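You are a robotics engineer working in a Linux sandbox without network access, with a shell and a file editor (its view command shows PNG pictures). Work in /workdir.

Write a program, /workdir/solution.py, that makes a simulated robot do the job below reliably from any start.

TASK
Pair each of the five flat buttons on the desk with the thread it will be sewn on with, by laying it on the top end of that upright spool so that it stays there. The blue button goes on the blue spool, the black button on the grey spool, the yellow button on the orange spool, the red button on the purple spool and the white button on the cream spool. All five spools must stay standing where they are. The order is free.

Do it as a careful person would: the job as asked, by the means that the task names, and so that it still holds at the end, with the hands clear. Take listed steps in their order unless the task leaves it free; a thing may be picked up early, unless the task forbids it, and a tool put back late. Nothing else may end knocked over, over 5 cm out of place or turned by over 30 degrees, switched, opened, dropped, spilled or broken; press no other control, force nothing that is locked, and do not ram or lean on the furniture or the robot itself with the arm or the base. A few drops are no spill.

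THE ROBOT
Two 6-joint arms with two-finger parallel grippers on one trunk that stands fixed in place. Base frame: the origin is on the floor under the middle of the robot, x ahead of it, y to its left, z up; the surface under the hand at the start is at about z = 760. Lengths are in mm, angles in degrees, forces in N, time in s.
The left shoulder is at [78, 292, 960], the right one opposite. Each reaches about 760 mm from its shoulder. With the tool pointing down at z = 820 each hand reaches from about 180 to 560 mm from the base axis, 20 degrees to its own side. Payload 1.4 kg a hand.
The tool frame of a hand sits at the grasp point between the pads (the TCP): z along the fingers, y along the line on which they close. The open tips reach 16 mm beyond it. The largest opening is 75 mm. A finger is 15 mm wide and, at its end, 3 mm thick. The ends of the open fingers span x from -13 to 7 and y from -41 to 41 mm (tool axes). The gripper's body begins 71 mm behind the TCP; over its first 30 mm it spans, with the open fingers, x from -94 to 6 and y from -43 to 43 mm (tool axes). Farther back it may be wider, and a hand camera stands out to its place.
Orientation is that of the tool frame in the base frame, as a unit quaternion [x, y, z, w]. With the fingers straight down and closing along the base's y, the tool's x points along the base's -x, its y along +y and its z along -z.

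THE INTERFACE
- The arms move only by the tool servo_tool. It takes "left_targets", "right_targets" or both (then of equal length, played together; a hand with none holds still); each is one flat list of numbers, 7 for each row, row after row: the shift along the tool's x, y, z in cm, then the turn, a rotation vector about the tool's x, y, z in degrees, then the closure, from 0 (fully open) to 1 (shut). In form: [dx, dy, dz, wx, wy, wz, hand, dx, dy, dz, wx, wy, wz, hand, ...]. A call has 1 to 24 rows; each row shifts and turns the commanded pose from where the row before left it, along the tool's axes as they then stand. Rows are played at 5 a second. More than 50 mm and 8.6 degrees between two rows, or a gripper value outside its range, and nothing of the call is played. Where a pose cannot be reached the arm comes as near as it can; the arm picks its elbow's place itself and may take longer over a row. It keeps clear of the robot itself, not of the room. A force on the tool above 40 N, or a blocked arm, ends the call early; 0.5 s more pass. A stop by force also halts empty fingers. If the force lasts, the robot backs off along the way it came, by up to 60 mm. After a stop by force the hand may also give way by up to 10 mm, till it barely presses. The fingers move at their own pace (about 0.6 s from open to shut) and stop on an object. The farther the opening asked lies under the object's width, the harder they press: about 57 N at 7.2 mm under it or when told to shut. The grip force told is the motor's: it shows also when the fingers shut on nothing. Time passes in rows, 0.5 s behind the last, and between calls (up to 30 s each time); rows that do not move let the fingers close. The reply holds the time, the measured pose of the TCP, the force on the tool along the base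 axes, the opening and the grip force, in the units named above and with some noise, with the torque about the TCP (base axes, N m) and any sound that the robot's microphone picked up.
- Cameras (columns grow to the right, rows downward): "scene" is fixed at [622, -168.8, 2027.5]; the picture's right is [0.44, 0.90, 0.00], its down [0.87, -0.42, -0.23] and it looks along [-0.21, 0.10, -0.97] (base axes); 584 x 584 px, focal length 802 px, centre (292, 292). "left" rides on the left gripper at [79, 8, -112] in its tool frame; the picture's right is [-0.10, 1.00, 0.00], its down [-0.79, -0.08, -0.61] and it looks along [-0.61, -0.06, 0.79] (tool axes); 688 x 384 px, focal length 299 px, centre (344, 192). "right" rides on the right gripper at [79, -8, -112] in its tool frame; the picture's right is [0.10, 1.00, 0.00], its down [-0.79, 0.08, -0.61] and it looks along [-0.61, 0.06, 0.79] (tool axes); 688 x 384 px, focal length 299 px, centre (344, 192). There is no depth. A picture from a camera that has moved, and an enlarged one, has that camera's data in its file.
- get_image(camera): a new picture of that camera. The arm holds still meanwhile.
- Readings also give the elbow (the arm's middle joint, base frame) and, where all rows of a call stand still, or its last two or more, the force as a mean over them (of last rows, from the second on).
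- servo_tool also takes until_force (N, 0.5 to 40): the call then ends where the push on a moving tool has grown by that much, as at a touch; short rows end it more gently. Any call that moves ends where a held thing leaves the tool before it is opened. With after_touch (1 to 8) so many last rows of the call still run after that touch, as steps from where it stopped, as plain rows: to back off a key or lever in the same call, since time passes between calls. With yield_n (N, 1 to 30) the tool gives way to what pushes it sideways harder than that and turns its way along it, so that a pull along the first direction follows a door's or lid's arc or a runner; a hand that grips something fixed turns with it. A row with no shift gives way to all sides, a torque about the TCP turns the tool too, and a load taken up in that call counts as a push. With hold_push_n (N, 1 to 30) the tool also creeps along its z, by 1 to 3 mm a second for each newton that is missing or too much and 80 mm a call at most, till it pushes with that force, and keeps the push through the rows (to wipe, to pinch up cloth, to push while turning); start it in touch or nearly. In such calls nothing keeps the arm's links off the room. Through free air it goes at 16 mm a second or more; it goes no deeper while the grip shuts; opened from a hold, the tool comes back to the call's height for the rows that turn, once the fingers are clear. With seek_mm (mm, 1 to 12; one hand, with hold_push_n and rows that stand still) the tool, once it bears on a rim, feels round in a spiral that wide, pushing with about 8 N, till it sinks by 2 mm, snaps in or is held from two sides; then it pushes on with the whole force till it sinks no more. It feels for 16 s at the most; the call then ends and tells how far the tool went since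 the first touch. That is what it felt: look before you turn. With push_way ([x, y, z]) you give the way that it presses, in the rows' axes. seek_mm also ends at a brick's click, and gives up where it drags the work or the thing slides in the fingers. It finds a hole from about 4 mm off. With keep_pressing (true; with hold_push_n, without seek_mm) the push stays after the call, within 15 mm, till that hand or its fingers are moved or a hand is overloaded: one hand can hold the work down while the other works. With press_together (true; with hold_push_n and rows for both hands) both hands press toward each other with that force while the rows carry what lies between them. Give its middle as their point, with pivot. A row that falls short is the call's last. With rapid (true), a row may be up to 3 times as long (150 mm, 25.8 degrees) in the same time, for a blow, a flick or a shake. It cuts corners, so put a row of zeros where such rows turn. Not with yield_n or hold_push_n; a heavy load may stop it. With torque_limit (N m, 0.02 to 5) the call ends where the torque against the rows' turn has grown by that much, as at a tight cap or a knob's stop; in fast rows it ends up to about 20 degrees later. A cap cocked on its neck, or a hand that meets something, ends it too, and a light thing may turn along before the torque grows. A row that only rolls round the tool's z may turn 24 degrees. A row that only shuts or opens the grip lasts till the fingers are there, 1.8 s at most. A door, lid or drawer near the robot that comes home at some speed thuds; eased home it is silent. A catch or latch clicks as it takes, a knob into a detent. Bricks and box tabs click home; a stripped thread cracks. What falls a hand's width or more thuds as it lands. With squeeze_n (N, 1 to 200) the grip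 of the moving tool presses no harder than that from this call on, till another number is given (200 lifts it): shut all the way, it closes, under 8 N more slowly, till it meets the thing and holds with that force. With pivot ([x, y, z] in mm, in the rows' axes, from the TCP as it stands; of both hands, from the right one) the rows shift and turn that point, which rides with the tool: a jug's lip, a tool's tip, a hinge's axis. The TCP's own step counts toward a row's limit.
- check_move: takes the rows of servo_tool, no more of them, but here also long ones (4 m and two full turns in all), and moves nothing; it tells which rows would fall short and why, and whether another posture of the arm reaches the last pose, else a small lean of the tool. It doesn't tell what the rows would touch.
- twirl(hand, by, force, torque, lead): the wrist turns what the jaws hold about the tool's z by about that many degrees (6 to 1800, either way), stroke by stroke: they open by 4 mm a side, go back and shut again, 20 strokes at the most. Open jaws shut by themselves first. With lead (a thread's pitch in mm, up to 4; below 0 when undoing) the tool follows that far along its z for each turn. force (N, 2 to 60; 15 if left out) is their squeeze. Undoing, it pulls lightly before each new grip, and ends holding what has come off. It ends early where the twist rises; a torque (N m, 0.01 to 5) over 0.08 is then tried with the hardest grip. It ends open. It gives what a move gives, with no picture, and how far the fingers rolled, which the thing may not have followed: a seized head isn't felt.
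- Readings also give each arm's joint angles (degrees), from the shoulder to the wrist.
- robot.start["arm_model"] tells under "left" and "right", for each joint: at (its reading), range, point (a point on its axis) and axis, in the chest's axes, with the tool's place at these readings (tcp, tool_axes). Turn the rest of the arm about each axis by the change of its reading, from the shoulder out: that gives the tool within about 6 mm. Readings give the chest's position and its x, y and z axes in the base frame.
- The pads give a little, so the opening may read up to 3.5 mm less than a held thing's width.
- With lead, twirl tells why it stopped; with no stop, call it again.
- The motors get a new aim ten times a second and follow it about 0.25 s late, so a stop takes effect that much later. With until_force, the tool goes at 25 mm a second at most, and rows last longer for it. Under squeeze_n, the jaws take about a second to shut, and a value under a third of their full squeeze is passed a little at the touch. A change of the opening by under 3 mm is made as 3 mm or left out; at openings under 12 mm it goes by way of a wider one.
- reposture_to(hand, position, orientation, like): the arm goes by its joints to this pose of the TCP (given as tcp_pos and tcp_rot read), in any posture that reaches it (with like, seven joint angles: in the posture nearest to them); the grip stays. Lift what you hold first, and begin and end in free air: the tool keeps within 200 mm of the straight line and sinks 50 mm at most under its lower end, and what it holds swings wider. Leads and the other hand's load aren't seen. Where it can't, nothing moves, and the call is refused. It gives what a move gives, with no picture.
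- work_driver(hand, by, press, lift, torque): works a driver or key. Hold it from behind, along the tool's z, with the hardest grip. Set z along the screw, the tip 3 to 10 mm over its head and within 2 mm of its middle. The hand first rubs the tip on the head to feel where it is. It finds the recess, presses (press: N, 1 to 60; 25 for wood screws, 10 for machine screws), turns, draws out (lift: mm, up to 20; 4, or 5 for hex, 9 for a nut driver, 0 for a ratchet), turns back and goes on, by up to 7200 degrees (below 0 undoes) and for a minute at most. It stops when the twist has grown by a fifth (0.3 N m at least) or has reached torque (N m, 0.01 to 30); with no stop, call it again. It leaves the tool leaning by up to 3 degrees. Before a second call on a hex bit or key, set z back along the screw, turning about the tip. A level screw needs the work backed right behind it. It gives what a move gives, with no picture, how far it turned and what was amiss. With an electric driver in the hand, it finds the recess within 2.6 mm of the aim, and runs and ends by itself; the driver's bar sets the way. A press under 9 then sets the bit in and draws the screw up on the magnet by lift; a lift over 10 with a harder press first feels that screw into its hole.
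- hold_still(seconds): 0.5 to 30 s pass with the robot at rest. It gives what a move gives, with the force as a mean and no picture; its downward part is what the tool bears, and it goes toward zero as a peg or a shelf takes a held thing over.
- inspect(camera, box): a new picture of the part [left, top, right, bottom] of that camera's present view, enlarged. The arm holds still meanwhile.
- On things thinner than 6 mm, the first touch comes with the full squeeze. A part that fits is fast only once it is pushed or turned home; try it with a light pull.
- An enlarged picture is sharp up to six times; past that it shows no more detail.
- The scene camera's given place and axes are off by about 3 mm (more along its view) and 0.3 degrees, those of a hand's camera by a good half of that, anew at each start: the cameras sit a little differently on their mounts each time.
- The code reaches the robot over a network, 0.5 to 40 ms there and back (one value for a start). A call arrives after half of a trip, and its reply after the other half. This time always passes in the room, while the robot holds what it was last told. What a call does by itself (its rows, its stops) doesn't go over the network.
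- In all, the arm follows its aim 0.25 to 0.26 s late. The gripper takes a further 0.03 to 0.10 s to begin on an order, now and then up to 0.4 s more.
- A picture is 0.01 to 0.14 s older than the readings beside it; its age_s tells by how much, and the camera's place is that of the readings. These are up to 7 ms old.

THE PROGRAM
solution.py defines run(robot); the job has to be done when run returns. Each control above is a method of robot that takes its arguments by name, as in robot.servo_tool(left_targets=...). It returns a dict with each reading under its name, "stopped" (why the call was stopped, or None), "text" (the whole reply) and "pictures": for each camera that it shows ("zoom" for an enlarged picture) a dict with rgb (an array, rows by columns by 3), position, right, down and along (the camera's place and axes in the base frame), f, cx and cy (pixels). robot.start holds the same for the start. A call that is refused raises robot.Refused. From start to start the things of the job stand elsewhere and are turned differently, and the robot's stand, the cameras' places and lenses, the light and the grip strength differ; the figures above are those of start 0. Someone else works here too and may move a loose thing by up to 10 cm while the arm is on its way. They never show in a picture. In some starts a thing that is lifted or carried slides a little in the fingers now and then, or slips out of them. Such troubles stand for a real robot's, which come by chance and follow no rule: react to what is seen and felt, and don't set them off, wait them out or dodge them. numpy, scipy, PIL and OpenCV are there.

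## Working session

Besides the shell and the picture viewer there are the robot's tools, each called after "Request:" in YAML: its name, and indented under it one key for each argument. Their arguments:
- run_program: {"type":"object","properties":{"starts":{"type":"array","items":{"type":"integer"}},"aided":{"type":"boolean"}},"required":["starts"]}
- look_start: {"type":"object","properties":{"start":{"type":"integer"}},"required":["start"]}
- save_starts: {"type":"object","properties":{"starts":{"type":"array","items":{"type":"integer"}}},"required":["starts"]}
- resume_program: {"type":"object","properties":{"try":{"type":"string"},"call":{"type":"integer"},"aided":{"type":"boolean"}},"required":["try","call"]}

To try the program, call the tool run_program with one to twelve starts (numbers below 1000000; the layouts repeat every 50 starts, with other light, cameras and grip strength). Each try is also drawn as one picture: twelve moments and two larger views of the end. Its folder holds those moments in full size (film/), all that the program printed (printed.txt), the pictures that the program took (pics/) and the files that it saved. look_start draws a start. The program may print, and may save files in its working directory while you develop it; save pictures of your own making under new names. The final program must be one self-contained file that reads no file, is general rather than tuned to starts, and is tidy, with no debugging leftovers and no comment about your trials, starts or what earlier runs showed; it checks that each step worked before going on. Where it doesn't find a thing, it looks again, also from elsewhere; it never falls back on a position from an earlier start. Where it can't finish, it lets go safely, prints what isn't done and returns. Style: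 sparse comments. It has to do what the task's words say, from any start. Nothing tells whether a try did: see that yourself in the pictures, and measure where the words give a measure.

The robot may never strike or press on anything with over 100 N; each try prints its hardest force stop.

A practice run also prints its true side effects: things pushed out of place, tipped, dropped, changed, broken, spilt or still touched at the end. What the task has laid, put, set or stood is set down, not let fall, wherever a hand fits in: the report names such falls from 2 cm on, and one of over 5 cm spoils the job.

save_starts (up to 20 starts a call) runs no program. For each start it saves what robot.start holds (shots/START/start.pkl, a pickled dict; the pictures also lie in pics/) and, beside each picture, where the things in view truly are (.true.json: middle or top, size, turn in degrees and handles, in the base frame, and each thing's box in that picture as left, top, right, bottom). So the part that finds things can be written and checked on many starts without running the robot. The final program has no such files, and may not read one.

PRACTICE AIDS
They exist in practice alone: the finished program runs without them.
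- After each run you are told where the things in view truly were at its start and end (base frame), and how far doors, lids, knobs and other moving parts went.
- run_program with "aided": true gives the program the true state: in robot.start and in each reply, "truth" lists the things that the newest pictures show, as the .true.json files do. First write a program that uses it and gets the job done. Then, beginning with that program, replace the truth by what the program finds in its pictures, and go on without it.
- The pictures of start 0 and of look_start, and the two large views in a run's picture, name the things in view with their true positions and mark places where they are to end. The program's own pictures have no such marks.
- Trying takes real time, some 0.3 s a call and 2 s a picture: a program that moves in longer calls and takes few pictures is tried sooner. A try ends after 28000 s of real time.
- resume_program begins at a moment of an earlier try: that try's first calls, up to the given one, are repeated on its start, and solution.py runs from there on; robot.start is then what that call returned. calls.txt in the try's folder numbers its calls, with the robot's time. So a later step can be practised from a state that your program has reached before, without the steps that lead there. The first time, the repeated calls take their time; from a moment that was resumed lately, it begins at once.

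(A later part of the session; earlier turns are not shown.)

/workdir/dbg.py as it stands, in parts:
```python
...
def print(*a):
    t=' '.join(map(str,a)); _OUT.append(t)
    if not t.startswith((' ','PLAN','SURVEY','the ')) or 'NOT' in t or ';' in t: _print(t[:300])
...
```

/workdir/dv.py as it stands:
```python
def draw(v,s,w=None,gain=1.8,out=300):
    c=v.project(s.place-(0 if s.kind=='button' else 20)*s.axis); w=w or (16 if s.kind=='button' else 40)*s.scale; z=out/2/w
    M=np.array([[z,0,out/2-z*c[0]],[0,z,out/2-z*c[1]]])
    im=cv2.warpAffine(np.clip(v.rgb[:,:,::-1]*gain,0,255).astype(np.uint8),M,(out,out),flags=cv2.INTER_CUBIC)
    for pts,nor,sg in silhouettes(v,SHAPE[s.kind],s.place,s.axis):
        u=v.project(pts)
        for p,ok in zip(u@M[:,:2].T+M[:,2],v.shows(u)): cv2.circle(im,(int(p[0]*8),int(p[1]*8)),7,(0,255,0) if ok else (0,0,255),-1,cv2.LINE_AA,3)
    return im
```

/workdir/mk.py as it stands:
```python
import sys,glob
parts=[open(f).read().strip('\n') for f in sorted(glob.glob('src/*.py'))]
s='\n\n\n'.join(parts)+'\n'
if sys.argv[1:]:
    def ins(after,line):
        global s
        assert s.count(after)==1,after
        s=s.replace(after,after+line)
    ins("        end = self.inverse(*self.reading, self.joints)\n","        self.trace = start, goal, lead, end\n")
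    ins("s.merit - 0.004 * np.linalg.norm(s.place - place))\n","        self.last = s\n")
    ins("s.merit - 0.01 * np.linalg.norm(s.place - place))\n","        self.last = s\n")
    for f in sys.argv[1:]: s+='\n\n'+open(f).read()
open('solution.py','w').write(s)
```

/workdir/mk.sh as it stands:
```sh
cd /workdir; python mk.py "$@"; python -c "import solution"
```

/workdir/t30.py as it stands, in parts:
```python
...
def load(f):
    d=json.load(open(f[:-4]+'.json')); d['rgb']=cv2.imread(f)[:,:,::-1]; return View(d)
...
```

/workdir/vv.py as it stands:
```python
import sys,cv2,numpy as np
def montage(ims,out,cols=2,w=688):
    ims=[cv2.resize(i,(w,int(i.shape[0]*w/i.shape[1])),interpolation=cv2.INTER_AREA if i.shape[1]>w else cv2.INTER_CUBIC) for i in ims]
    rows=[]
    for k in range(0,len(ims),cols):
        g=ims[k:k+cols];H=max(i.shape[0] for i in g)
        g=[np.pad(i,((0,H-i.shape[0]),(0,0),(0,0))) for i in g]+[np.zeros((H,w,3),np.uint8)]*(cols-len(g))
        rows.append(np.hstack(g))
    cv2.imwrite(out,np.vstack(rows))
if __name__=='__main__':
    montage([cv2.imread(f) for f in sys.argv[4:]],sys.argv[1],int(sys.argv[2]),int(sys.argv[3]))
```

View /workdir/v47b.png

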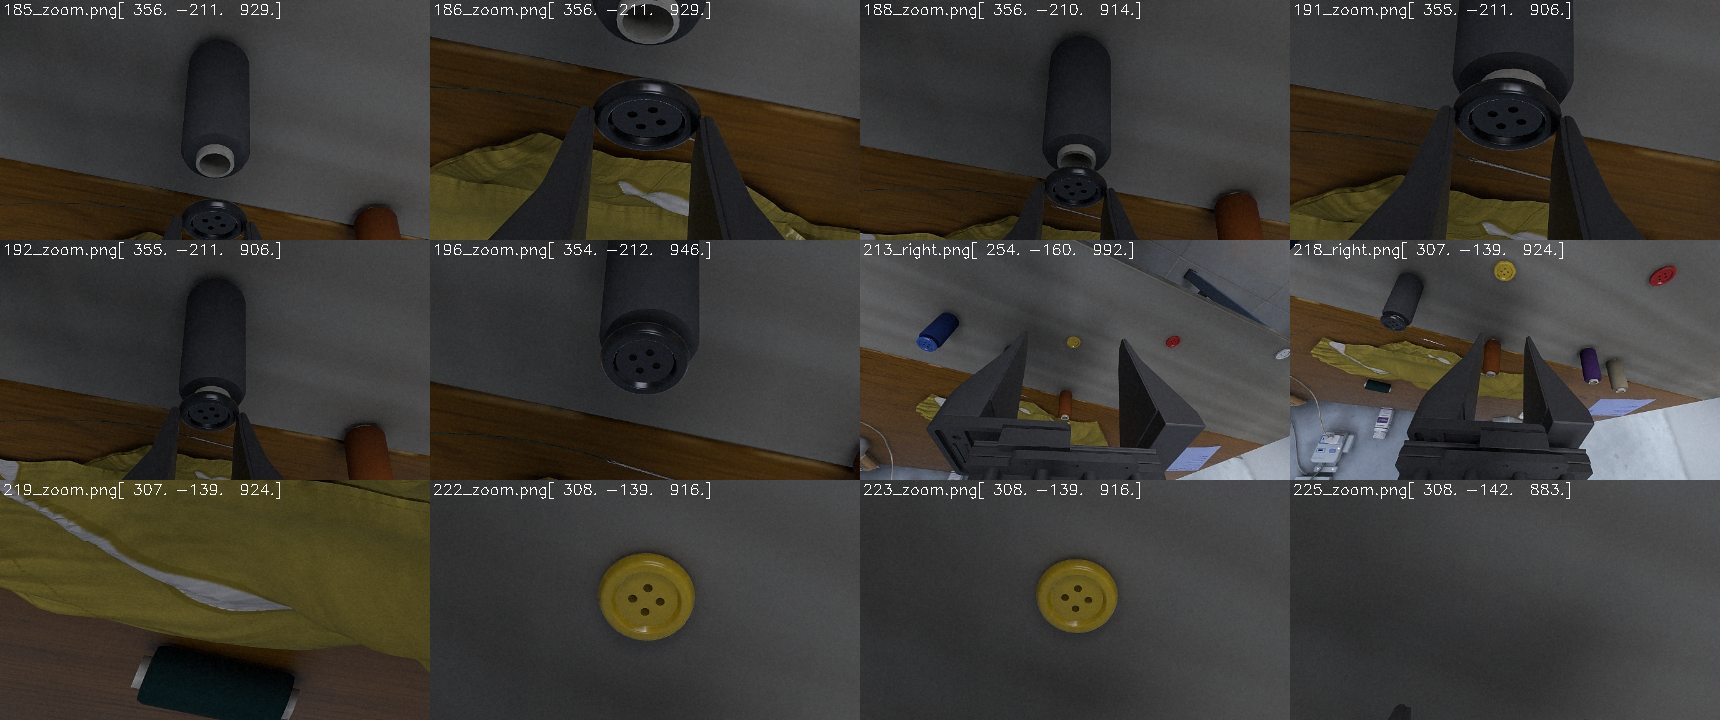

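Request:
run_program:
  starts: [110,111,112,113,114,115,116,117,118,119,120,121]

```text
start 110: the program ran to its end; ended at 310 s after 320 calls; force stops 0; side effects: none; picture: runs/025_start110/film.png
truly, at the start (base frame, mm): button middle [433.0, -279.0, 762.0], turned -23.0 degrees; thread spool middle [510.0, -260.0, 789.0], turned -90.0 degrees; button middle [434.0, -183.0, 762.0], turned 155.0 degrees; thread spool middle [472.0, -121.0, 789.0], turned 163.0 degrees; button middle [400.0, -100.0, 762.0], turned -90.0 degrees; thread spool middle [555.0, -14.0, 789.0], turned 68.0 degrees; button middle [356.0, 98.0, 762.0], turned 43.0 degrees; thread spool middle [500.0, 80.0, 789.0], turned -90.0 degrees; button middle [374.0, 164.0, 762.0], turned 126.0 degrees; thread spool middle [492.0, 225.0, 789.0], turned 20.0 degrees; sewing thread middle [635.0, -318.0, 760.0]; wrist strap middle [626.0, -480.0, 762.0]; pair of shorts middle [717.0, -96.0, 766.0], its own corners [[639.0, 37.0, 761.0], [625.0, 41.0, 761.0], [655.0, -321.0, 762.0], [605.0, -197.0, 762.0]], 56% lying open
truly, at the end (base frame, mm): button middle [510.0, -259.0, 820.0], turned -22.0 degrees; thread spool middle [510.0, -260.0, 789.0], turned -90.0 degrees; button middle [471.0, -121.0, 820.0], turned 175.0 degrees; thread spool middle [472.0, -121.0, 789.0], turned 163.0 degrees; button middle [556.0, -14.0, 820.0], turned -90.0 degrees; thread spool middle [555.0, -14.0, 789.0], turned 68.0 degrees; button middle [500.0, 81.0, 820.0], turned 47.0 degrees; thread spool middle [500.0, 80.0, 789.0], turned -90.0 degrees; button middle [492.0, 226.0, 820.0], turned 134.0 degrees; thread spool middle [492.0, 225.0, 789.0], turned 20.0 degrees
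the blue button lies on the blue spool
the black button lies on the grey spool
the yellow button lies on the orange spool
the red button lies on the purple spool
the white button lies on the cream spool

start 111: the program ran to its end; ended at 326 s after 326 calls; force stops 0; side effects: none; picture: runs/025_start111/film.png
truly, at the start (base frame, mm): button middle [301.0, -269.0, 762.0], turned 23.0 degrees; thread spool middle [476.0, -248.0, 789.0], turned 109.0 degrees; button middle [375.0, -166.0, 762.0], turned -175.0 degrees; thread spool middle [486.0, -158.0, 789.0], turned 141.0 degrees; button middle [313.0, -108.0, 762.0], turned 136.0 degrees; thread spool middle [498.0, -69.0, 789.0], turned -54.0 degrees; button middle [292.0, 105.0, 762.0], turned 134.0 degrees; thread spool middle [398.0, 134.0, 789.0], turned 132.0 degrees; button middle [348.0, 278.0, 762.0], turned 106.0 degrees; thread spool middle [412.0, 249.0, 789.0], turned 157.0 degrees; sewing thread middle [585.0, -318.0, 760.0]; pair of shorts middle [667.0, -96.0, 766.0], its own corners [[589.0, 37.0, 761.0], [575.0, 41.0, 761.0], [605.0, -321.0, 762.0], [555.0, -197.0, 762.0]], 56% lying open; wrist strap middle [576.0, -480.0, 762.0]
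truly, at the end (base frame, mm): button middle [475.0, -248.0, 820.0], turned 27.0 degrees; thread spool middle [476.0, -248.0, 789.0], turned 109.0 degrees; button middle [486.0, -158.0, 820.0], turned -177.0 degrees; thread spool middle [486.0, -158.0, 789.0], turned 141.0 degrees; button middle [498.0, -70.0, 820.0], turned 129.0 degrees; thread spool middle [498.0, -69.0, 789.0], turned -54.0 degrees; button middle [398.0, 135.0, 820.0], turned 143.0 degrees; thread spool middle [398.0, 134.0, 789.0], turned 132.0 degrees; button middle [412.0, 250.0, 820.0], turned 112.0 degrees; thread spool middle [412.0, 249.0, 789.0], turned 157.0 degrees; wrist strap middle [576.0, -480.0, 762.0]; charging cable plug middle [625.0, -498.0, 763.0], turned -54.0 degrees
the cream spool is not where it was; coming in again
the cream spool is not where it was; coming in again
the blue button lies on the blue spool
the black button lies on the grey spool
the yellow button lies on the orange spool
the red button lies on the purple spool
the white button lies on the cream spool

start 112: the program ran to its end; ended at 302 s after 360 calls; force stops 0; side effects: none; picture: runs/025_start112/film.png
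truly, at the start (base frame, mm): button middle [337.0, -227.0, 762.0], turned 28.0 degrees; thread spool middle [420.0, -240.0, 789.0], turned -110.0 degrees; button middle [376.0, -136.0, 762.0], turned -35.0 degrees; thread spool middle [432.0, -167.0, 789.0], turned 33.0 degrees; button middle [397.0, -67.0, 762.0], turned 7.0 degrees; thread spool middle [483.0, 25.0, 789.0], turned 135.0 degrees; button middle [299.0, 138.0, 762.0], turned -86.0 degrees; thread spool middle [433.0, 115.0, 789.0], turned 128.0 degrees; button middle [294.0, 287.0, 762.0], turned -108.0 degrees; thread spool middle [443.0, 199.0, 789.0], turned -119.0 degrees; threaded needle middle [540.0, -103.0, 760.0], turned -9.0 degrees; sewing thread middle [585.0, -268.0, 760.0]; pair of shorts middle [667.0, -46.0, 766.0], its own corners [[589.0, 87.0, 761.0], [575.0, 91.0, 761.0], [605.0, -271.0, 762.0], [555.0, -148.0, 762.0]], 56% lying open; wrist strap middle [576.0, -430.0, 762.0]
truly, at the end (base frame, mm): button middle [419.0, -240.0, 820.0], turned 26.0 degrees; thread spool middle [420.0, -240.0, 789.0], turned -110.0 degrees; button middle [430.0, -168.0, 820.0], turned -71.0 degrees; thread spool middle [432.0, -167.0, 789.0], turned 33.0 degrees; button middle [481.0, 25.0, 820.0], turned 16.0 degrees; thread spool middle [483.0, 25.0, 789.0], turned 135.0 degrees; button middle [431.0, 115.0, 820.0], turned -80.0 degrees; thread spool middle [433.0, 115.0, 789.0], turned 128.0 degrees; button middle [442.0, 199.0, 820.0], turned -115.0 degrees; thread spool middle [443.0, 199.0, 789.0], turned -119.0 degrees; wrist strap middle [576.0, -430.0, 762.0]; charging cable plug middle [625.0, -448.0, 763.0], turned -54.0 degrees
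the blue button lies on the blue spool
the black button lies on the grey spool
the yellow button lies on the orange spool
the red button lies on the purple spool
the white button lies on the cream spool

start 113: the program ran to its end; ended at 327 s after 351 calls; force stops 0; side effects: none; picture: runs/025_start113/film.png
truly, at the start (base frame, mm): button middle [402.0, -295.0, 762.0], turned 61.0 degrees; thread spool middle [494.0, -273.0, 789.0], turned 156.0 degrees; button middle [355.0, -235.0, 762.0], turned 124.0 degrees; thread spool middle [448.0, -183.0, 789.0], turned -111.0 degrees; button middle [420.0, -148.0, 762.0], turned 0.0 degrees; thread spool middle [513.0, -109.0, 789.0], turned -172.0 degrees; button middle [394.0, 39.0, 762.0], turned 176.0 degrees; thread spool middle [515.0, 71.0, 789.0], turned 156.0 degrees; button middle [348.0, 156.0, 762.0], turned 4.0 degrees; thread spool middle [451.0, 179.0, 789.0], turned -141.0 degrees; sewing thread middle [635.0, -368.0, 760.0]; wrist strap middle [626.0, -530.0, 762.0]; pair of shorts middle [717.0, -146.0, 766.0], its own corners [[639.0, -13.0, 761.0], [625.0, -9.0, 761.0], [655.0, -371.0, 762.0], [605.0, -248.0, 762.0]], 56% lying open; charging cable plug middle [675.0, -548.0, 763.0], turned -54.0 degrees
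truly, at the end (base frame, mm): button middle [492.0, -273.0, 820.0], turned 63.0 degrees; thread spool middle [494.0, -273.0, 789.0], turned 156.0 degrees; button middle [447.0, -184.0, 820.0], turned 128.0 degrees; thread spool middle [448.0, -183.0, 789.0], turned -111.0 degrees; button middle [514.0, -110.0, 820.0], turned 48.0 degrees; thread spool middle [513.0, -109.0, 789.0], turned -172.0 degrees; button middle [515.0, 71.0, 820.0], turned -177.0 degrees; thread spool middle [515.0, 71.0, 789.0], turned 156.0 degrees; button middle [452.0, 178.0, 820.0], turned 12.0 degrees; thread spool middle [451.0, 179.0, 789.0], turned -141.0 degrees; wrist strap middle [626.0, -530.0, 762.0]
the blue button lies on the blue spool
the black button lies on the grey spool
the yellow button lies on the orange spool
the red button lies on the purple spool
the white button lies on the cream spool

start 114: the program ran to its end; ended at 285 s after 314 calls; force stops 0; side effects: none; picture: runs/025_start114/film.png
truly, at the start (base frame, mm): button middle [353.0, -307.0, 762.0], turned 139.0 degrees; thread spool middle [522.0, -243.0, 789.0], turned -60.0 degrees; button middle [459.0, -176.0, 762.0], turned -176.0 degrees; thread spool middle [520.0, -188.0, 789.0], turned 84.0 degrees; button middle [412.0, -90.0, 762.0], turned 84.0 degrees; thread spool middle [498.0, -35.0, 789.0], turned -163.0 degrees; button middle [450.0, 87.0, 762.0], turned 31.0 degrees; thread spool middle [510.0, 90.0, 789.0], turned -159.0 degrees; button middle [412.0, 236.0, 762.0], turned -64.0 degrees; thread spool middle [513.0, 144.0, 789.0], turned 84.0 degrees; sewing thread middle [635.0, -318.0, 760.0]; wrist strap middle [626.0, -480.0, 762.0]
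truly, at the end (base frame, mm): button middle [522.0, -243.0, 820.0], turned 143.0 degrees; thread spool middle [522.0, -243.0, 789.0], turned -60.0 degrees; button middle [519.0, -189.0, 820.0], turned -171.0 degrees; thread spool middle [520.0, -188.0, 789.0], turned 84.0 degrees; button middle [497.0, -35.0, 820.0], turned 84.0 degrees; thread spool middle [498.0, -35.0, 789.0], turned -163.0 degrees; button middle [510.0, 90.0, 820.0], turned 25.0 degrees; thread spool middle [510.0, 90.0, 789.0], turned -159.0 degrees; button middle [513.0, 144.0, 820.0], turned -69.0 degrees; thread spool middle [513.0, 144.0, 789.0], turned 84.0 degrees
the blue button lies on the blue spool
the black button lies on the grey spool
the yellow button lies on the orange spool
the red button lies on the purple spool
the white button lies on the cream spool

start 115: the program ran to its end; ended at 481 s after 514 calls; force stops 0; side effects: none; picture: runs/025_start115/film.png
truly, at the start (base frame, mm): button middle [372.0, -347.0, 762.0], turned 0.0 degrees; thread spool middle [508.0, -352.0, 789.0], turned -58.0 degrees; button middle [387.0, -247.0, 762.0], turned -53.0 degrees; thread spool middle [487.0, -232.0, 789.0], turned -2.0 degrees; button middle [442.0, -199.0, 762.0], turned 137.0 degrees; thread spool middle [543.0, -149.0, 789.0], turned 116.0 degrees; button middle [318.0, 28.0, 762.0], turned 170.0 degrees; thread spool middle [515.0, 38.0, 789.0], turned -136.0 degrees; button middle [468.0, 115.0, 762.0], turned 44.0 degrees; thread spool middle [504.0, 175.0, 789.0], turned 7.0 degrees; sewing thread middle [635.0, -368.0, 760.0]
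truly, at the end (base frame, mm): button middle [508.0, -350.0, 820.0], turned 1.0 degrees; thread spool middle [508.0, -352.0, 789.0], turned -58.0 degrees; button middle [485.0, -232.0, 820.0], turned -53.0 degrees; thread spool middle [487.0, -232.0, 789.0], turned -2.0 degrees; button middle [544.0, -150.0, 820.0], turned 167.0 degrees; thread spool middle [543.0, -149.0, 789.0], turned 116.0 degrees; button middle [515.0, 37.0, 820.0], turned 165.0 degrees; thread spool middle [515.0, 38.0, 789.0], turned -136.0 degrees; button middle [506.0, 176.0, 820.0], turned 44.0 degrees; thread spool middle [504.0, 175.0, 789.0], turned 7.0 degrees; wrist strap middle [626.0, -530.0, 762.0]
the cream spool is not where it was; coming in again
the cream spool is not where it was; coming in again
the cream spool is not where it was; coming in again
the cream spool is not where it was; coming in again
white button: the cream spool is not where it was
white button: the white button has moved
the blue button lies on the blue spool
the black button lies on the grey spool
the yellow button lies on the orange spool
the red button lies on the purple spool
the white button lies on the cream spool

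start 116: the program ran to its end; ended at 295 s after 340 calls; force stops 0; side effects: none; picture: runs/025_start116/film.png
truly, at the start (base frame, mm): button middle [471.0, -196.0, 762.0], turned -125.0 degrees; thread spool middle [550.0, -217.0, 789.0], turned -1.0 degrees; button middle [397.0, -89.0, 762.0], turned -148.0 degrees; thread spool middle [530.0, -87.0, 789.0], turned -123.0 degrees; button middle [450.0, -50.0, 762.0], turned -90.0 degrees; thread spool middle [584.0, 50.0, 789.0], turned -132.0 degrees; button middle [455.0, 165.0, 762.0], turned 40.0 degrees; thread spool middle [517.0, 176.0, 789.0], turned 71.0 degrees; button middle [494.0, 254.0, 762.0], turned 67.0 degrees; thread spool middle [520.0, 284.0, 789.0], turned 99.0 degrees; sewing thread middle [685.0, -268.0, 760.0]; wrist strap middle [676.0, -430.0, 762.0]
truly, at the end (base frame, mm): button middle [550.0, -217.0, 820.0], turned -120.0 degrees; thread spool middle [550.0, -217.0, 789.0], turned -1.0 degrees; button middle [529.0, -89.0, 820.0], turned -152.0 degrees; thread spool middle [530.0, -87.0, 789.0], turned -123.0 degrees; button middle [586.0, 49.0, 820.0], turned -79.0 degrees; thread spool middle [584.0, 50.0, 789.0], turned -132.0 degrees; button middle [517.0, 176.0, 820.0], turned 42.0 degrees; thread spool middle [517.0, 176.0, 789.0], turned 71.0 degrees; button middle [521.0, 285.0, 820.0], turned 38.0 degrees; thread spool middle [520.0, 284.0, 789.0], turned 99.0 degrees
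the blue button lies on the blue spool
the black button lies on the grey spool
the yellow button lies on the orange spool
the red button lies on the purple spool
the white button lies on the cream spool

start 117: the program ran to its end; ended at 276 s after 290 calls; force stops 0; side effects: none; picture: runs/025_start117/film.png
truly, at the start (base frame, mm): button middle [314.0, -326.0, 762.0], turned 8.0 degrees; thread spool middle [521.0, -301.0, 789.0], turned 169.0 degrees; button middle [410.0, -239.0, 762.0], turned -81.0 degrees; thread spool middle [513.0, -197.0, 789.0], turned 142.0 degrees; button middle [329.0, -148.0, 762.0], turned -149.0 degrees; thread spool middle [542.0, -80.0, 789.0], turned 175.0 degrees; button middle [433.0, 43.0, 762.0], turned 149.0 degrees; thread spool middle [533.0, 49.0, 789.0], turned 168.0 degrees; button middle [406.0, 191.0, 762.0], turned 108.0 degrees; thread spool middle [456.0, 169.0, 789.0], turned 32.0 degrees; sewing thread middle [635.0, -368.0, 760.0]; wrist strap middle [626.0, -530.0, 762.0]
truly, at the end (base frame, mm): button middle [521.0, -300.0, 820.0], turned 10.0 degrees; thread spool middle [521.0, -301.0, 789.0], turned 169.0 degrees; button middle [512.0, -197.0, 820.0], turned -79.0 degrees; thread spool middle [513.0, -197.0, 789.0], turned 142.0 degrees; button middle [543.0, -80.0, 820.0], turned -152.0 degrees; thread spool middle [542.0, -80.0, 789.0], turned 175.0 degrees; button middle [532.0, 48.0, 820.0], turned 145.0 degrees; thread spool middle [533.0, 49.0, 789.0], turned 168.0 degrees; button middle [457.0, 169.0, 820.0], turned 107.0 degrees; thread spool middle [456.0, 169.0, 789.0], turned 32.0 degrees
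the blue button lies on the blue spool
the black button lies on the grey spool
the yellow button lies on the orange spool
the red button lies on the purple spool
the white button lies on the cream spool

start 118: the program ran to its end; ended at 320 s after 406 calls; force stops 0; side effects: none; picture: runs/025_start118/film.png
truly, at the start (base frame, mm): button middle [282.0, -302.0, 762.0], turned -43.0 degrees; thread spool middle [467.0, -254.0, 789.0], turned 45.0 degrees; button middle [337.0, -192.0, 762.0], turned -23.0 degrees; thread spool middle [444.0, -149.0, 789.0], turned -63.0 degrees; button middle [389.0, -107.0, 762.0], turned -49.0 degrees; thread spool middle [510.0, -73.0, 789.0], turned 104.0 degrees; button middle [319.0, 85.0, 762.0], turned -139.0 degrees; thread spool middle [454.0, 103.0, 789.0], turned -26.0 degrees; button middle [414.0, 192.0, 762.0], turned 45.0 degrees; thread spool middle [474.0, 202.0, 789.0], turned 49.0 degrees; sewing thread middle [585.0, -318.0, 760.0]
truly, at the end (base frame, mm): button middle [467.0, -254.0, 820.0], turned -22.0 degrees; thread spool middle [467.0, -254.0, 789.0], turned 45.0 degrees; button middle [443.0, -150.0, 820.0], turned -22.0 degrees; thread spool middle [444.0, -149.0, 789.0], turned -63.0 degrees; button middle [511.0, -74.0, 820.0], turned -66.0 degrees; thread spool middle [510.0, -73.0, 789.0], turned 104.0 degrees; button middle [454.0, 103.0, 820.0], turned -131.0 degrees; thread spool middle [454.0, 103.0, 789.0], turned -26.0 degrees; button middle [473.0, 201.0, 820.0], turned 39.0 degrees; thread spool middle [474.0, 202.0, 789.0], turned 49.0 degrees; wrist strap middle [576.0, -480.0, 762.0]; charging cable plug middle [625.0, -498.0, 763.0],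 turned -54.0 degrees; sewing thread middle [585.0, -318.0, 760.0]
blue button: the blue button has moved
the blue button lies on the blue spool
the black button lies on the grey spool
the yellow button lies on the orange spool
the red button lies on the purple spool
the white button lies on the cream spool

start 119: the program ran to its end; ended at 335 s after 340 calls; force stops 0; side effects: none; picture: runs/025_start119/film.png
truly, at the start (base frame, mm): button middle [421.0, -342.0, 762.0], turned 46.0 degrees; thread spool middle [531.0, -284.0, 789.0], turned -135.0 degrees; button middle [441.0, -219.0, 762.0], turned -73.0 degrees; thread spool middle [504.0, -209.0, 789.0], turned 25.0 degrees; button middle [462.0, -153.0, 762.0], turned 143.0 degrees; thread spool middle [567.0, -72.0, 789.0], turned -134.0 degrees; button middle [396.0, 93.0, 762.0], turned 0.0 degrees; thread spool middle [483.0, 12.0, 789.0], turned 59.0 degrees; button middle [447.0, 204.0, 762.0], turned 117.0 degrees; thread spool middle [579.0, 120.0, 789.0], turned 41.0 degrees
truly, at the end (base frame, mm): button middle [530.0, -283.0, 820.0], turned 52.0 degrees; thread spool middle [531.0, -284.0, 789.0], turned -135.0 degrees; button middle [504.0, -209.0, 820.0], turned -74.0 degrees; thread spool middle [504.0, -209.0, 789.0], turned 25.0 degrees; button middle [568.0, -71.0, 820.0], turned 154.0 degrees; thread spool middle [567.0, -72.0, 789.0], turned -134.0 degrees; button middle [482.0, 13.0, 820.0], turned -1.0 degrees; thread spool middle [483.0, 12.0, 789.0], turned 59.0 degrees; button middle [579.0, 120.0, 820.0], turned 114.0 degrees; thread spool middle [579.0, 120.0, 789.0], turned 41.0 degrees
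blue button: the blue button is not where it was
the blue button lies on the blue spool
the black button lies on the grey spool
the yellow button lies on the orange spool
the red button lies on the purple spool
the white button lies on the cream spool

start 120: the program ran to its end; ended at 360 s after 383 calls; force stops 0; side effects: none; picture: runs/025_start120/film.png
truly, at the start (base frame, mm): button middle [431.0, -235.0, 762.0], turned 21.0 degrees; thread spool middle [494.0, -222.0, 789.0], turned -114.0 degrees; button middle [432.0, -115.0, 762.0], turned -58.0 degrees; thread spool middle [467.0, -159.0, 789.0], turned -146.0 degrees; button middle [310.0, -94.0, 762.0], turned 143.0 degrees; thread spool middle [490.0, 14.0, 789.0], turned -14.0 degrees; button middle [397.0, 159.0, 762.0], turned -169.0 degrees; thread spool middle [485.0, 95.0, 789.0], turned -80.0 degrees; button middle [306.0, 269.0, 762.0], turned 94.0 degrees; thread spool middle [457.0, 291.0, 789.0], turned -10.0 degrees; sewing thread middle [635.0, -268.0, 760.0]
truly, at the end (base frame, mm): button middle [494.0, -222.0, 820.0], turned 13.0 degrees; thread spool middle [494.0, -222.0, 789.0], turned -114.0 degrees; button middle [466.0, -159.0, 820.0], turned -111.0 degrees; thread spool middle [467.0, -159.0, 789.0], turned -146.0 degrees; button middle [491.0, 13.0, 820.0], turned 159.0 degrees; thread spool middle [490.0, 14.0, 789.0], turned -14.0 degrees; button middle [485.0, 96.0, 820.0], turned -170.0 degrees; thread spool middle [485.0, 95.0, 789.0], turned -80.0 degrees; button middle [456.0, 291.0, 820.0], turned 89.0 degrees; thread spool middle [457.0, 291.0, 789.0], turned -10.0 degrees
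white button: the white button has moved
the blue button lies on the blue spool
the black button lies on the grey spool
the yellow button lies on the orange spool
the red button lies on the purple spool
the white button lies on the cream spool

start 121: the program ran to its end; ended at 305 s after 311 calls; force stops 0; side effects: none; picture: runs/025_start121/film.png
truly, at the start (base frame, mm): button middle [420.0, -283.0, 762.0], turned -50.0 degrees; thread spool middle [499.0, -284.0, 789.0], turned 78.0 degrees; button middle [317.0, -186.0, 762.0], turned -8.0 degrees; thread spool middle [483.0, -212.0, 789.0], turned 4.0 degrees; button middle [432.0, -129.0, 762.0], turned 153.0 degrees; thread spool middle [564.0, -109.0, 789.0], turned -161.0 degrees; button middle [451.0, 119.0, 762.0], turned -143.0 degrees; thread spool middle [521.0, 87.0, 789.0], turned 78.0 degrees; button middle [421.0, 223.0, 762.0], turned 158.0 degrees; thread spool middle [518.0, 228.0, 789.0], turned 148.0 degrees; sewing thread middle [635.0, -318.0, 760.0]; pair of shorts middle [717.0, -96.0, 766.0], its own corners [[639.0, 37.0, 761.0], [625.0, 41.0, 761.0], [655.0, -321.0, 762.0], [605.0, -198.0, 762.0]], 56% lying open; wrist strap middle [626.0, -480.0, 762.0]
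truly, at the end (base frame, mm): button middle [499.0, -284.0, 820.0], turned -51.0 degrees; thread spool middle [499.0, -284.0, 789.0], turned 78.0 degrees; button middle [483.0, -213.0, 820.0], turned -16.0 degrees; thread spool middle [483.0, -212.0, 789.0], turned 4.0 degrees; button middle [564.0, -110.0, 820.0], turned 151.0 degrees; thread spool middle [564.0, -109.0, 789.0], turned -161.0 degrees; button middle [521.0, 87.0, 820.0], turned -143.0 degrees; thread spool middle [521.0, 87.0, 789.0], turned 78.0 degrees; button middle [518.0, 228.0, 820.0], turned 160.0 degrees; thread spool middle [518.0, 228.0, 789.0], turned 148.0 degrees; wrist strap middle [626.0, -480.0, 762.0]
the blue button lies on the blue spool
the black button lies on the grey spool
the yellow button lies on the orange spool
the red button lies on the purple spool
the white button lies on the cream spool
```

```bash
cd /workdir && python - <<'E'
from t30 import *
for st,P in ((115,(504,175)),(111,(412,249))):
    d=f'runs/025_start{st}'
    fs=sorted(glob.glob(d+'/pics/*.png')); out=[]
    for f in fs:
        j=json.load(open(f[:-4]+'.json')); e=np.array(j['position'])
        if e[2]<1500 and e[1]>100 and int(os.path.basename(f)[:3])>280: out.append((os.path.basename(f)[:5],e.round().astype(int).tolist(),round(j['f'])))
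    print(st,len(out),' '.join(f"{a}:{b[2]}/{c}" for a,b,c in out))
E
```

```text
115 93 281_z:952/1126 295_l:994/299 301_l:951/299 303_z:939/1347 304_z:939/1157 306_z:910/1183 308_z:906/1195 310_z:885/1089 312_z:882/1092 320_z:872/885 322_z:871/1187 324_z:970/1193 327_l:975/299 328_z:975/1193 330_z:954/761 331_z:954/1192 333_z:938/720 336_z:938/721 338_z:940/719 341_z:933/1193 342_z:933/678 343_l:933/299 346_l:991/299 349_l:979/299 350_z:979/1193 353_z:954/759 354_z:954/1192 356_z:941/722 357_l:941/299 359_z:938/723 361_z:939/724 363_z:940/723 364_l:940/299 367_l:989/299 370_l:978/299 371_z:978/1192 374_z:955/763 375_z:955/1192 377_z:939/719 379_z:938/720 382_z:933/1192 383_z:933/677 384_l:933/299 387_l:992/299 390_l:978/299 391_z:978/1192 394_z:956/761 395_z:956/1192 397_z:939/725 400_z:932/1192 401_z:932/681 402_l:932/299 405_l:990/299 408_l:975/299 409_z:975/1193 411_z:954/760 412_z:954/1192 415_z:941/725 417_z:940/724 419_z:939/720 421_z:943/725 425_z:932/1193 426_z:932/666 427_l:932/299 430_l:990/299 435_l:954/299 437_l:933/299 457_l:993/299 461_l:993/299 466_l:951/299 468_z:935/1351 469_z:935/1159 471_z:903/1180 472_l:903/299 473_z:902/1125 485_l:990/299 499_l:991/299 514_l:903/299 516_z:890/1163 517_z:890/998 519_z:857/1081 521_z:834/1047 527_z:823/888 529_z:822/1168 531_z:923/1176 534_l:926/299 535_z:926/1178 538_z:906/682 539_z:906/1179 541_z:890/663 546_z:880/1179 547_z:880/603 550_z:921/1060
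111 34 282_z:924/1297 283_z:924/1117 285_z:892/1150 287_z:868/1061 294_z:856/870 296_z:856/1172 298_z:957/1178 301_l:957/299 302_z:957/1793 303_z:957/1178 306_z:940/708 307_z:940/1178 309_z:924/700 313_z:917/1179 314_z:917/640 315_l:917/299 318_l:988/299 321_l:991/299 323_l:991/299 325_l:991/299 328_l:954/299 329_z:954/1178 331_z:940/715 334_z:939/739 335_l:939/299 338_l:988/299 341_l:958/299 342_z:958/1178 344_z:939/716 345_z:939/1178 347_z:926/700 351_z:918/1178 352_z:918/658 355_z:958/1119
```

```bash
cd /workdir && python - <<'E'
import cv2,numpy as np
L=[(115,338),(115,342),(115,356),(115,383),(115,426),(115,547),(111,314),(111,334),(111,352)]
ims=[]
for s,n in L:
    im=cv2.imread(f'runs/025_start{s}/pics/{n}_zoom.png'); im=np.clip(im*1.5,0,255).astype(np.uint8)[:,100:588]; cv2.putText(im,f'{s} {n}',(2,14),0,0.5,(255,255,255)); ims.append(im)
cv2.imwrite('v47b.png',np.vstack([np.hstack(ims[i:i+3]) for i in range(0,len(ims),3)]))
E
```

```text
(no output)
```

View /workdir/v47b.png

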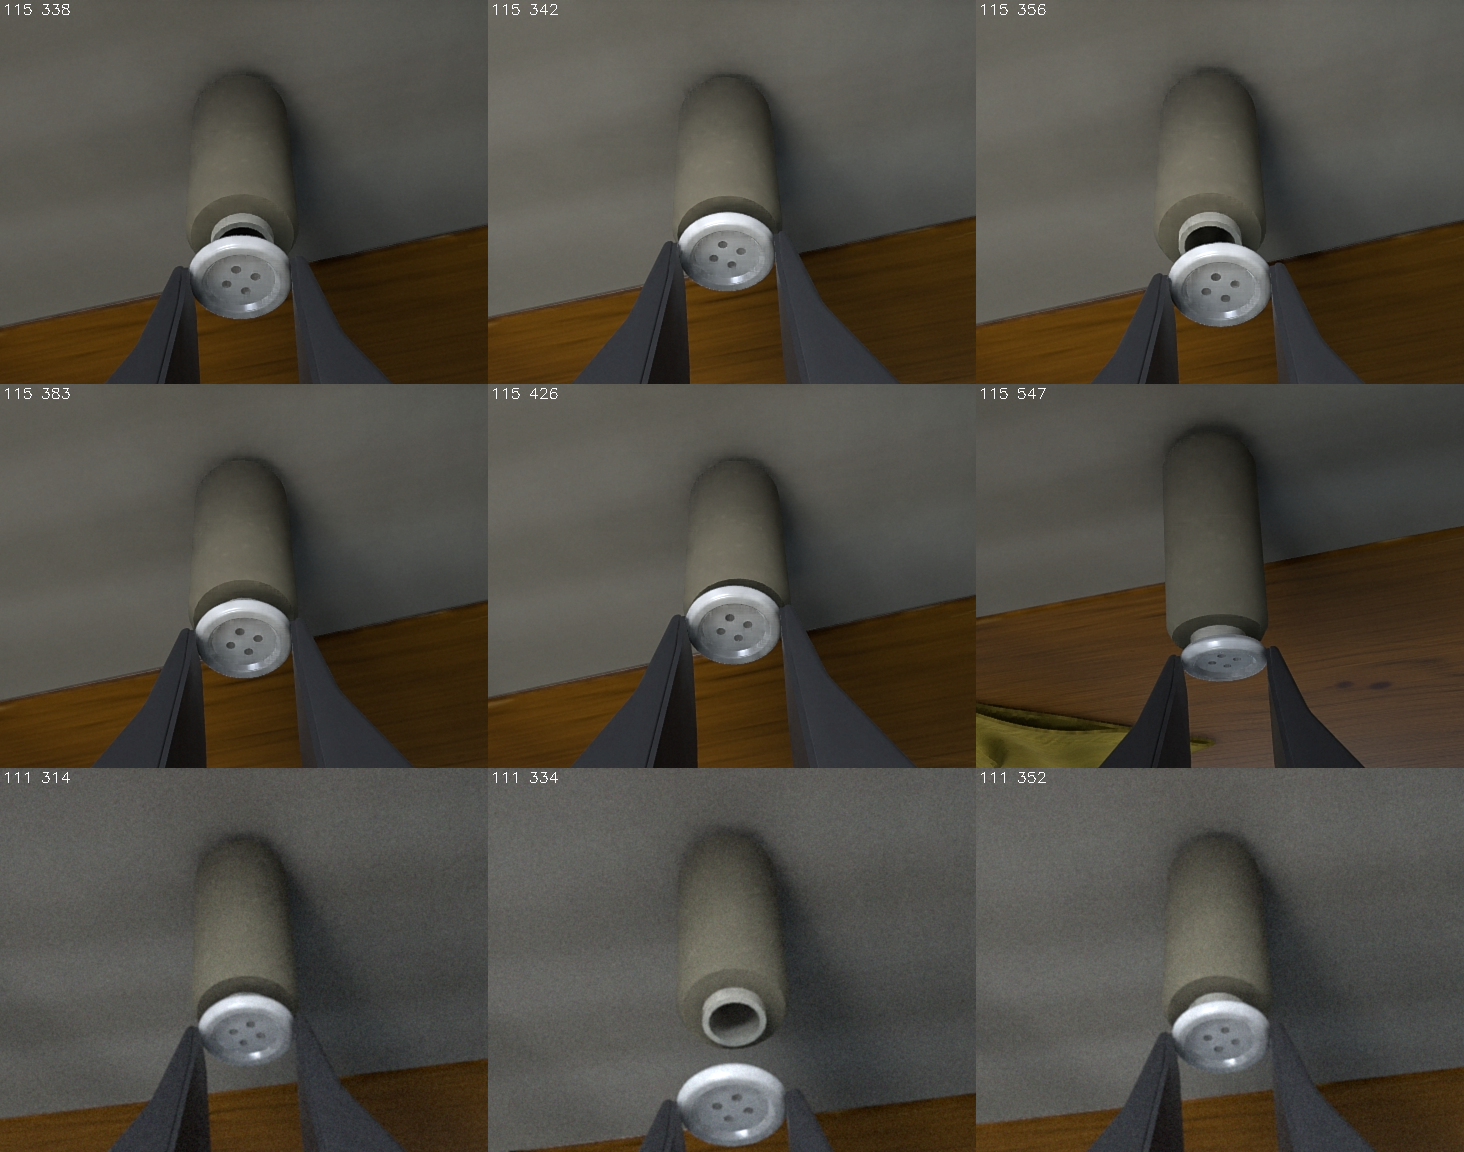

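```bash
cd /workdir && sh mk.sh dbg.py && cat lg.py
```

```text
import pickle,time,glob,sys
exec(''.join(open(f).read() for f in sorted(glob.glob('src/*.py'))))
from vv import montage
np.set_printoptions(suppress=True,precision=2,linewidth=200)
def load(d): return {e['n']:e for e in pickle.load(open(f'runs/{d}/log.pkl','rb'))}
def view_of(e):
    v=View(dict(rgb=cv2.imdecode(e['jpg'],1),position=e['eye'],right=e['axes'][0],down=e['axes'][1],along=e['axes'][2],f=e['f'],cx=e['centre'][0]+.5,cy=e['centre'][1]+.5))
    v.hidden=cv2.imdecode(e['hidden'],0); return v
def overlay(e,gain=1.5):
    v=view_of(e); im=np.clip(v.rgb[:,:,::-1]*gain,0,255).astype(np.uint8).copy()
    for k,p in e['places'].items():
        u=v.project(p)
        if v.shows(u,-20) or 1: cv2.drawMarker(im,tuple(int(x) for x in np.clip(u,-1e4,1e4)),(0,255,0),0,6); cv2.putText(im,k[1][:3],tuple(int(x) for x in np.clip(u+5,-1e4,1e4)),0,0.35,(0,255,0))
    cv2.drawContours(im,cv2.findContours(v.hidden,cv2.RETR_LIST,cv2.CHAIN_APPROX_NONE)[0],-1,(0,0,255),1)
    cv2.putText(im,str(e['n']),(3,14),0,0.5,(255,255,255)); return im
if __name__=='__main__':
    L=load(sys.argv[1]); ns=[int(x) for x in sys.argv[2:]] or [n for n in L if not L[n]['args']][:8]
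    montage([overlay(L[n]) for n in ns],'v/a.png',2,688)
exec(open('dv.py').read())
def ss(s): return f"{s.kind} {s.place.round(1)} lean{turn_between(s.axis,UP)[:2].round(1)} sup{(s.support*100).astype(int)} vis{(s.visible*100).astype(int)} m{s.merit:.2f}"+('' if s.colour is None else f" col{np.round(s.colour*100).astype(int)}")
```

Request:
run_program:
  starts: [111,115]
  aided: true

```text
start 111: the program ran to its end; ended at 361 s after 376 calls; force stops 0; side effects: none; picture: runs/026_start111/film.png
truly, at the start (base frame, mm): button middle [301.0, -269.0, 762.0], turned 23.0 degrees; thread spool middle [476.0, -248.0, 789.0], turned 109.0 degrees; button middle [375.0, -166.0, 762.0], turned -175.0 degrees; thread spool middle [486.0, -158.0, 789.0], turned 141.0 degrees; button middle [313.0, -108.0, 762.0], turned 136.0 degrees; thread spool middle [498.0, -69.0, 789.0], turned -54.0 degrees; button middle [292.0, 105.0, 762.0], turned 134.0 degrees; thread spool middle [398.0, 134.0, 789.0], turned 132.0 degrees; button middle [348.0, 278.0, 762.0], turned 106.0 degrees; thread spool middle [412.0, 249.0, 789.0], turned 157.0 degrees; sewing thread middle [585.0, -318.0, 760.0]; pair of shorts middle [667.0, -96.0, 766.0], its own corners [[589.0, 37.0, 761.0], [575.0, 41.0, 761.0], [605.0, -321.0, 762.0], [555.0, -197.0, 762.0]], 56% lying open; wrist strap middle [576.0, -480.0, 762.0]
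truly, at the end (base frame, mm): button middle [476.0, -248.0, 820.0], turned 25.0 degrees; thread spool middle [476.0, -248.0, 789.0], turned 109.0 degrees; button middle [486.0, -158.0, 820.0], turned -176.0 degrees; thread spool middle [486.0, -158.0, 789.0], turned 141.0 degrees; button middle [497.0, -69.0, 820.0], turned 129.0 degrees; thread spool middle [498.0, -69.0, 789.0], turned -54.0 degrees; button middle [398.0, 135.0, 820.0], turned 143.0 degrees; thread spool middle [398.0, 134.0, 789.0], turned 132.0 degrees; button middle [412.0, 250.0, 820.0], turned 112.0 degrees; thread spool middle [412.0, 249.0, 789.0], turned 157.0 degrees; wrist strap middle [576.0, -480.0, 762.0]; charging cable plug middle [625.0, -498.0, 763.0], turned -54.0 degrees
the cream spool is not where it was; coming in again
the cream spool is not where it was; coming in again
end real 434 t 356.8

start 115: the program ran to its end; ended at 286 s after 308 calls; force stops 0; side effects: none; picture: runs/026_start115/film.png
truly, at the start (base frame, mm): button middle [372.0, -347.0, 762.0], turned 0.0 degrees; thread spool middle [508.0, -352.0, 789.0], turned -58.0 degrees; button middle [387.0, -247.0, 762.0], turned -53.0 degrees; thread spool middle [487.0, -232.0, 789.0], turned -2.0 degrees; button middle [442.0, -199.0, 762.0], turned 137.0 degrees; thread spool middle [543.0, -149.0, 789.0], turned 116.0 degrees; button middle [318.0, 28.0, 762.0], turned 170.0 degrees; thread spool middle [515.0, 38.0, 789.0], turned -136.0 degrees; button middle [468.0, 115.0, 762.0], turned 44.0 degrees; thread spool middle [504.0, 175.0, 789.0], turned 7.0 degrees; sewing thread middle [635.0, -368.0, 760.0]
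truly, at the end (base frame, mm): button middle [508.0, -353.0, 820.0], turned 0.0 degrees; thread spool middle [508.0, -352.0, 789.0], turned -58.0 degrees; button middle [486.0, -232.0, 820.0], turned -52.0 degrees; thread spool middle [487.0, -232.0, 789.0], turned -2.0 degrees; button middle [543.0, -149.0, 820.0], turned 163.0 degrees; thread spool middle [543.0, -149.0, 789.0], turned 116.0 degrees; button middle [514.0, 38.0, 820.0], turned 164.0 degrees; thread spool middle [515.0, 38.0, 789.0], turned -136.0 degrees; button middle [504.0, 175.0, 820.0], turned 50.0 degrees; thread spool middle [504.0, 175.0, 789.0], turned 7.0 degrees; wrist strap middle [626.0, -530.0, 762.0]
end real 351 t 281.8
```

```bash
cd /workdir && sh mk.sh && md5sum solution.py; for s in 111 115; do grep -E "cream spool|LOOKFAIL" runs/026_start$s/log.txt | sed -E 's/ mv.*//' | cut -c1-165 | tail -32; echo; done
```

```text
3084cb94333fbfc35ab17c5609d55db9  solution.py
    seen cream spool [407.7 254.9 818. ] lean[-0.3 -0.4] sup[ 66 100  83  81] vis[100 100 100 100] m0.46 col[-7  1  9]
    seen cream spool [407.7 254.9 818. ] lean[-0.3 -0.3] sup[ 64 100  83  81] vis[100 100 100 100] m0.46 col[-8  0  9]
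    seen cream spool [407.7 254.9 818. ] lean[-0.2 -0.4] sup[ 66 100  83  71] vis[100 100 100 100] m0.45 col[-7  2  9]
    seen cream spool [407.7 254.9 818. ] lean[-0.3 -0.5] sup[ 64 100  84  75] vis[100 100 100 100] m0.46 col[-8  1  9]
   #70 ok  cream spool [420.7 229.6 817.2] lean[0.3 4.1] sup[100  66  62  84] vis[100 100 100 100] m0.37 col[7 1 8]
   #71 ok  cream spool [403.4 253.1 823.4] lean[ 0.5 -0.5] sup[95 95 90 84] vis[100 100 100 100] m0.41 col[14  1  8]
   #85 ok  cream spool [408.  258.5 817.9] lean[ 1.1 -2.4] sup[ 75 100  83  81] vis[100 100  82 100] m0.36 col[0 1 9]
    seen cream spool [407.7 254.9 818. ] lean[-0.3 -0.4] sup[ 66 100  83  78] vis[100 100 100 100] m0.46 col[-8  1  9]
   #93 ok  cream spool [400.6 260.7 819. ] lean[-0.8  1. ] sup[100  45  80  81] vis[100 100 100 100] m0.40 col[9 1 6]
   #94 ok  cream spool [403.2 259.8 825.2] lean[0.  1.1] sup[93 45 69 64] vis[100 100  86  96] m0.34 col[3 0 6]
   #102 ok  cream spool [406.2 253.7 818.7] lean[ 0.5 -0.3] sup[93 83 68 87] vis[100 100 100 100] m0.37 col[-2  0  8]
   #103 LOOKFAIL ('button', 'white') button [645.5 470.1 800.8] lean[ 0.6 -1.9] sup[35] vis[100] m0.25 col[  7 -14 -31]
   #105 ok  cream spool [406.9 254.9 817.4] lean[ 0.4 -0.5] sup[100 100  68  90] vis[100 100 100 100] m0.39 col[-13   1   8]
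   #107 ok  cream spool [407.1 256.8 817.1] lean[ 0.1 -1.3] sup[100 100  55  95] vis[50 33 81 65] m0.21 col[-28   0   8]
   #109 LOOKFAIL ('spool', 'cream') spool [407.7 255.4 816.6] lean[ 0.2 -1.2] sup[100   0  51  88] vis[29  0 79 56] m0.14 col[-37   0   9]
   #111 LOOKFAIL ('button', 'white') button [537.4 404.6 832. ] lean[-0.7 -1.6] sup[51] vis[100] m0.35 col[ 31 -12 -21]
the cream spool is not where it was; coming in again
   #112 ok  cream spool [413.2 251.3 808. ] lean[ 2.  -1.3] sup[60 95 74 84] vis[100 100  64 100] m0.32 col[-6  0  6]
   #115 ok  cream spool [405.3 255.4 819.1] lean[-0.4  0.4] sup[ 95 100  57  87] vis[100 100 100 100] m0.38 col[-12   1   8]
   #117 ok  cream spool [405.6 254.3 818.6] lean[-0.5 -0.2] sup[100 100  55  90] vis[52 41 82 62] m0.22 col[-27   0   9]
   #119 LOOKFAIL ('spool', 'cream') spool [407.8 253.8 815.9] lean[ 0.1 -1.4] sup[ 0  0 50 93] vis[ 0  0 75 50] m0.09 col[-47   0   8]
the cream spool is not where it was; coming in again
   #121 ok  cream spool [414.8 253.4 806.8] lean[0.5 1.2] sup[ 64 100  67  78] vis[100 100  64 100] m0.33 col[-5  0  4]
   #124 ok  cream spool [405.5 255.5 819.2] lean[-0.3  0.3] sup[95 91 65 93] vis[100 100 100 100] m0.39 col[-10   0   8]
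   #126 ok  cream spool [405.3 253.9 817.9] lean[-0.4 -0.3] sup[100 100  65  86] vis[54 45 83 68] m0.23 col[-26   1   8]
   #128 ok  cream spool [410.4 253.3 813.3] lean[ 0.1 -2.1] sup[  0   0  64 100] vis[ 0  0 77 50] m0.09 col[-43   0   8]
the white button lies on the cream spool

    seen cream spool [494.2 174.4 818. ] lean[ 0.  -0.3] sup[ 81 100  93  87] vis[100 100 100 100] m0.50 col[-16   2  10]
    seen cream spool [494.2 174.4 818. ] lean[ 0.  -0.3] sup[ 79 100  93  84] vis[100 100 100 100] m0.50 col[-16   1  10]
   #34 LOOKFAIL ('button', 'yellow') button [ 632.6 -360.9  806.9] lean[0.7 0.7] sup[57] vis[100] m0.24 col[ 7  9 86]
    seen cream spool [494.2 174.4 818. ] lean[ 0.1 -0.3] sup[ 79 100  92  87] vis[100 100 100 100] m0.50 col[-16   2  10]
    seen cream spool [494.2 174.4 818. ] lean[ 0.  -0.2] sup[ 81 100  91  84] vis[100 100 100 100] m0.50 col[-16   2  10]
   #61 ok  cream spool [509.2 166.2 818.4] lean[-1.9 -0.1] sup[100  95  89  90] vis[100 100 100 100] m0.51 col[3 2 9]
    seen cream spool [494.2 174.4 818. ] lean[ 0.  -0.3] sup[ 81 100  93  87] vis[100 100 100 100] m0.50 col[-16   2  10]
   #84 ok  cream spool [498.1 176.6 813.1] lean[-0.6  3.9] sup[100 100  72  68] vis[100 100 100 100] m0.44 col[-15  -1   7]
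   #93 ok  cream spool [493.1 174.7 816.2] lean[ 2.2 -1.6] sup[ 93 100  64  90] vis[100 100 100 100] m0.44 col[-8  1  8]
   #95 ok  cream spool [493.5 174.6 820.1] lean[-1.2 -0.5] sup[95 95 80 90] vis[100 100 100 100] m0.43 col[-16   0   8]
   #97 ok  cream spool [493.8 173.3 818.5] lean[-0.7 -1.3] sup[100 100  64  85] vis[47 33 79 62] m0.21 col[-24   0   8]
   #99 ok  cream spool [496.1 172.9 815.2] lean[-0.8 -1.6] sup[ 0  0 56 87] vis[ 0  0 75 50] m0.09 col[-44   0   7]
the white button lies on the cream spool
```

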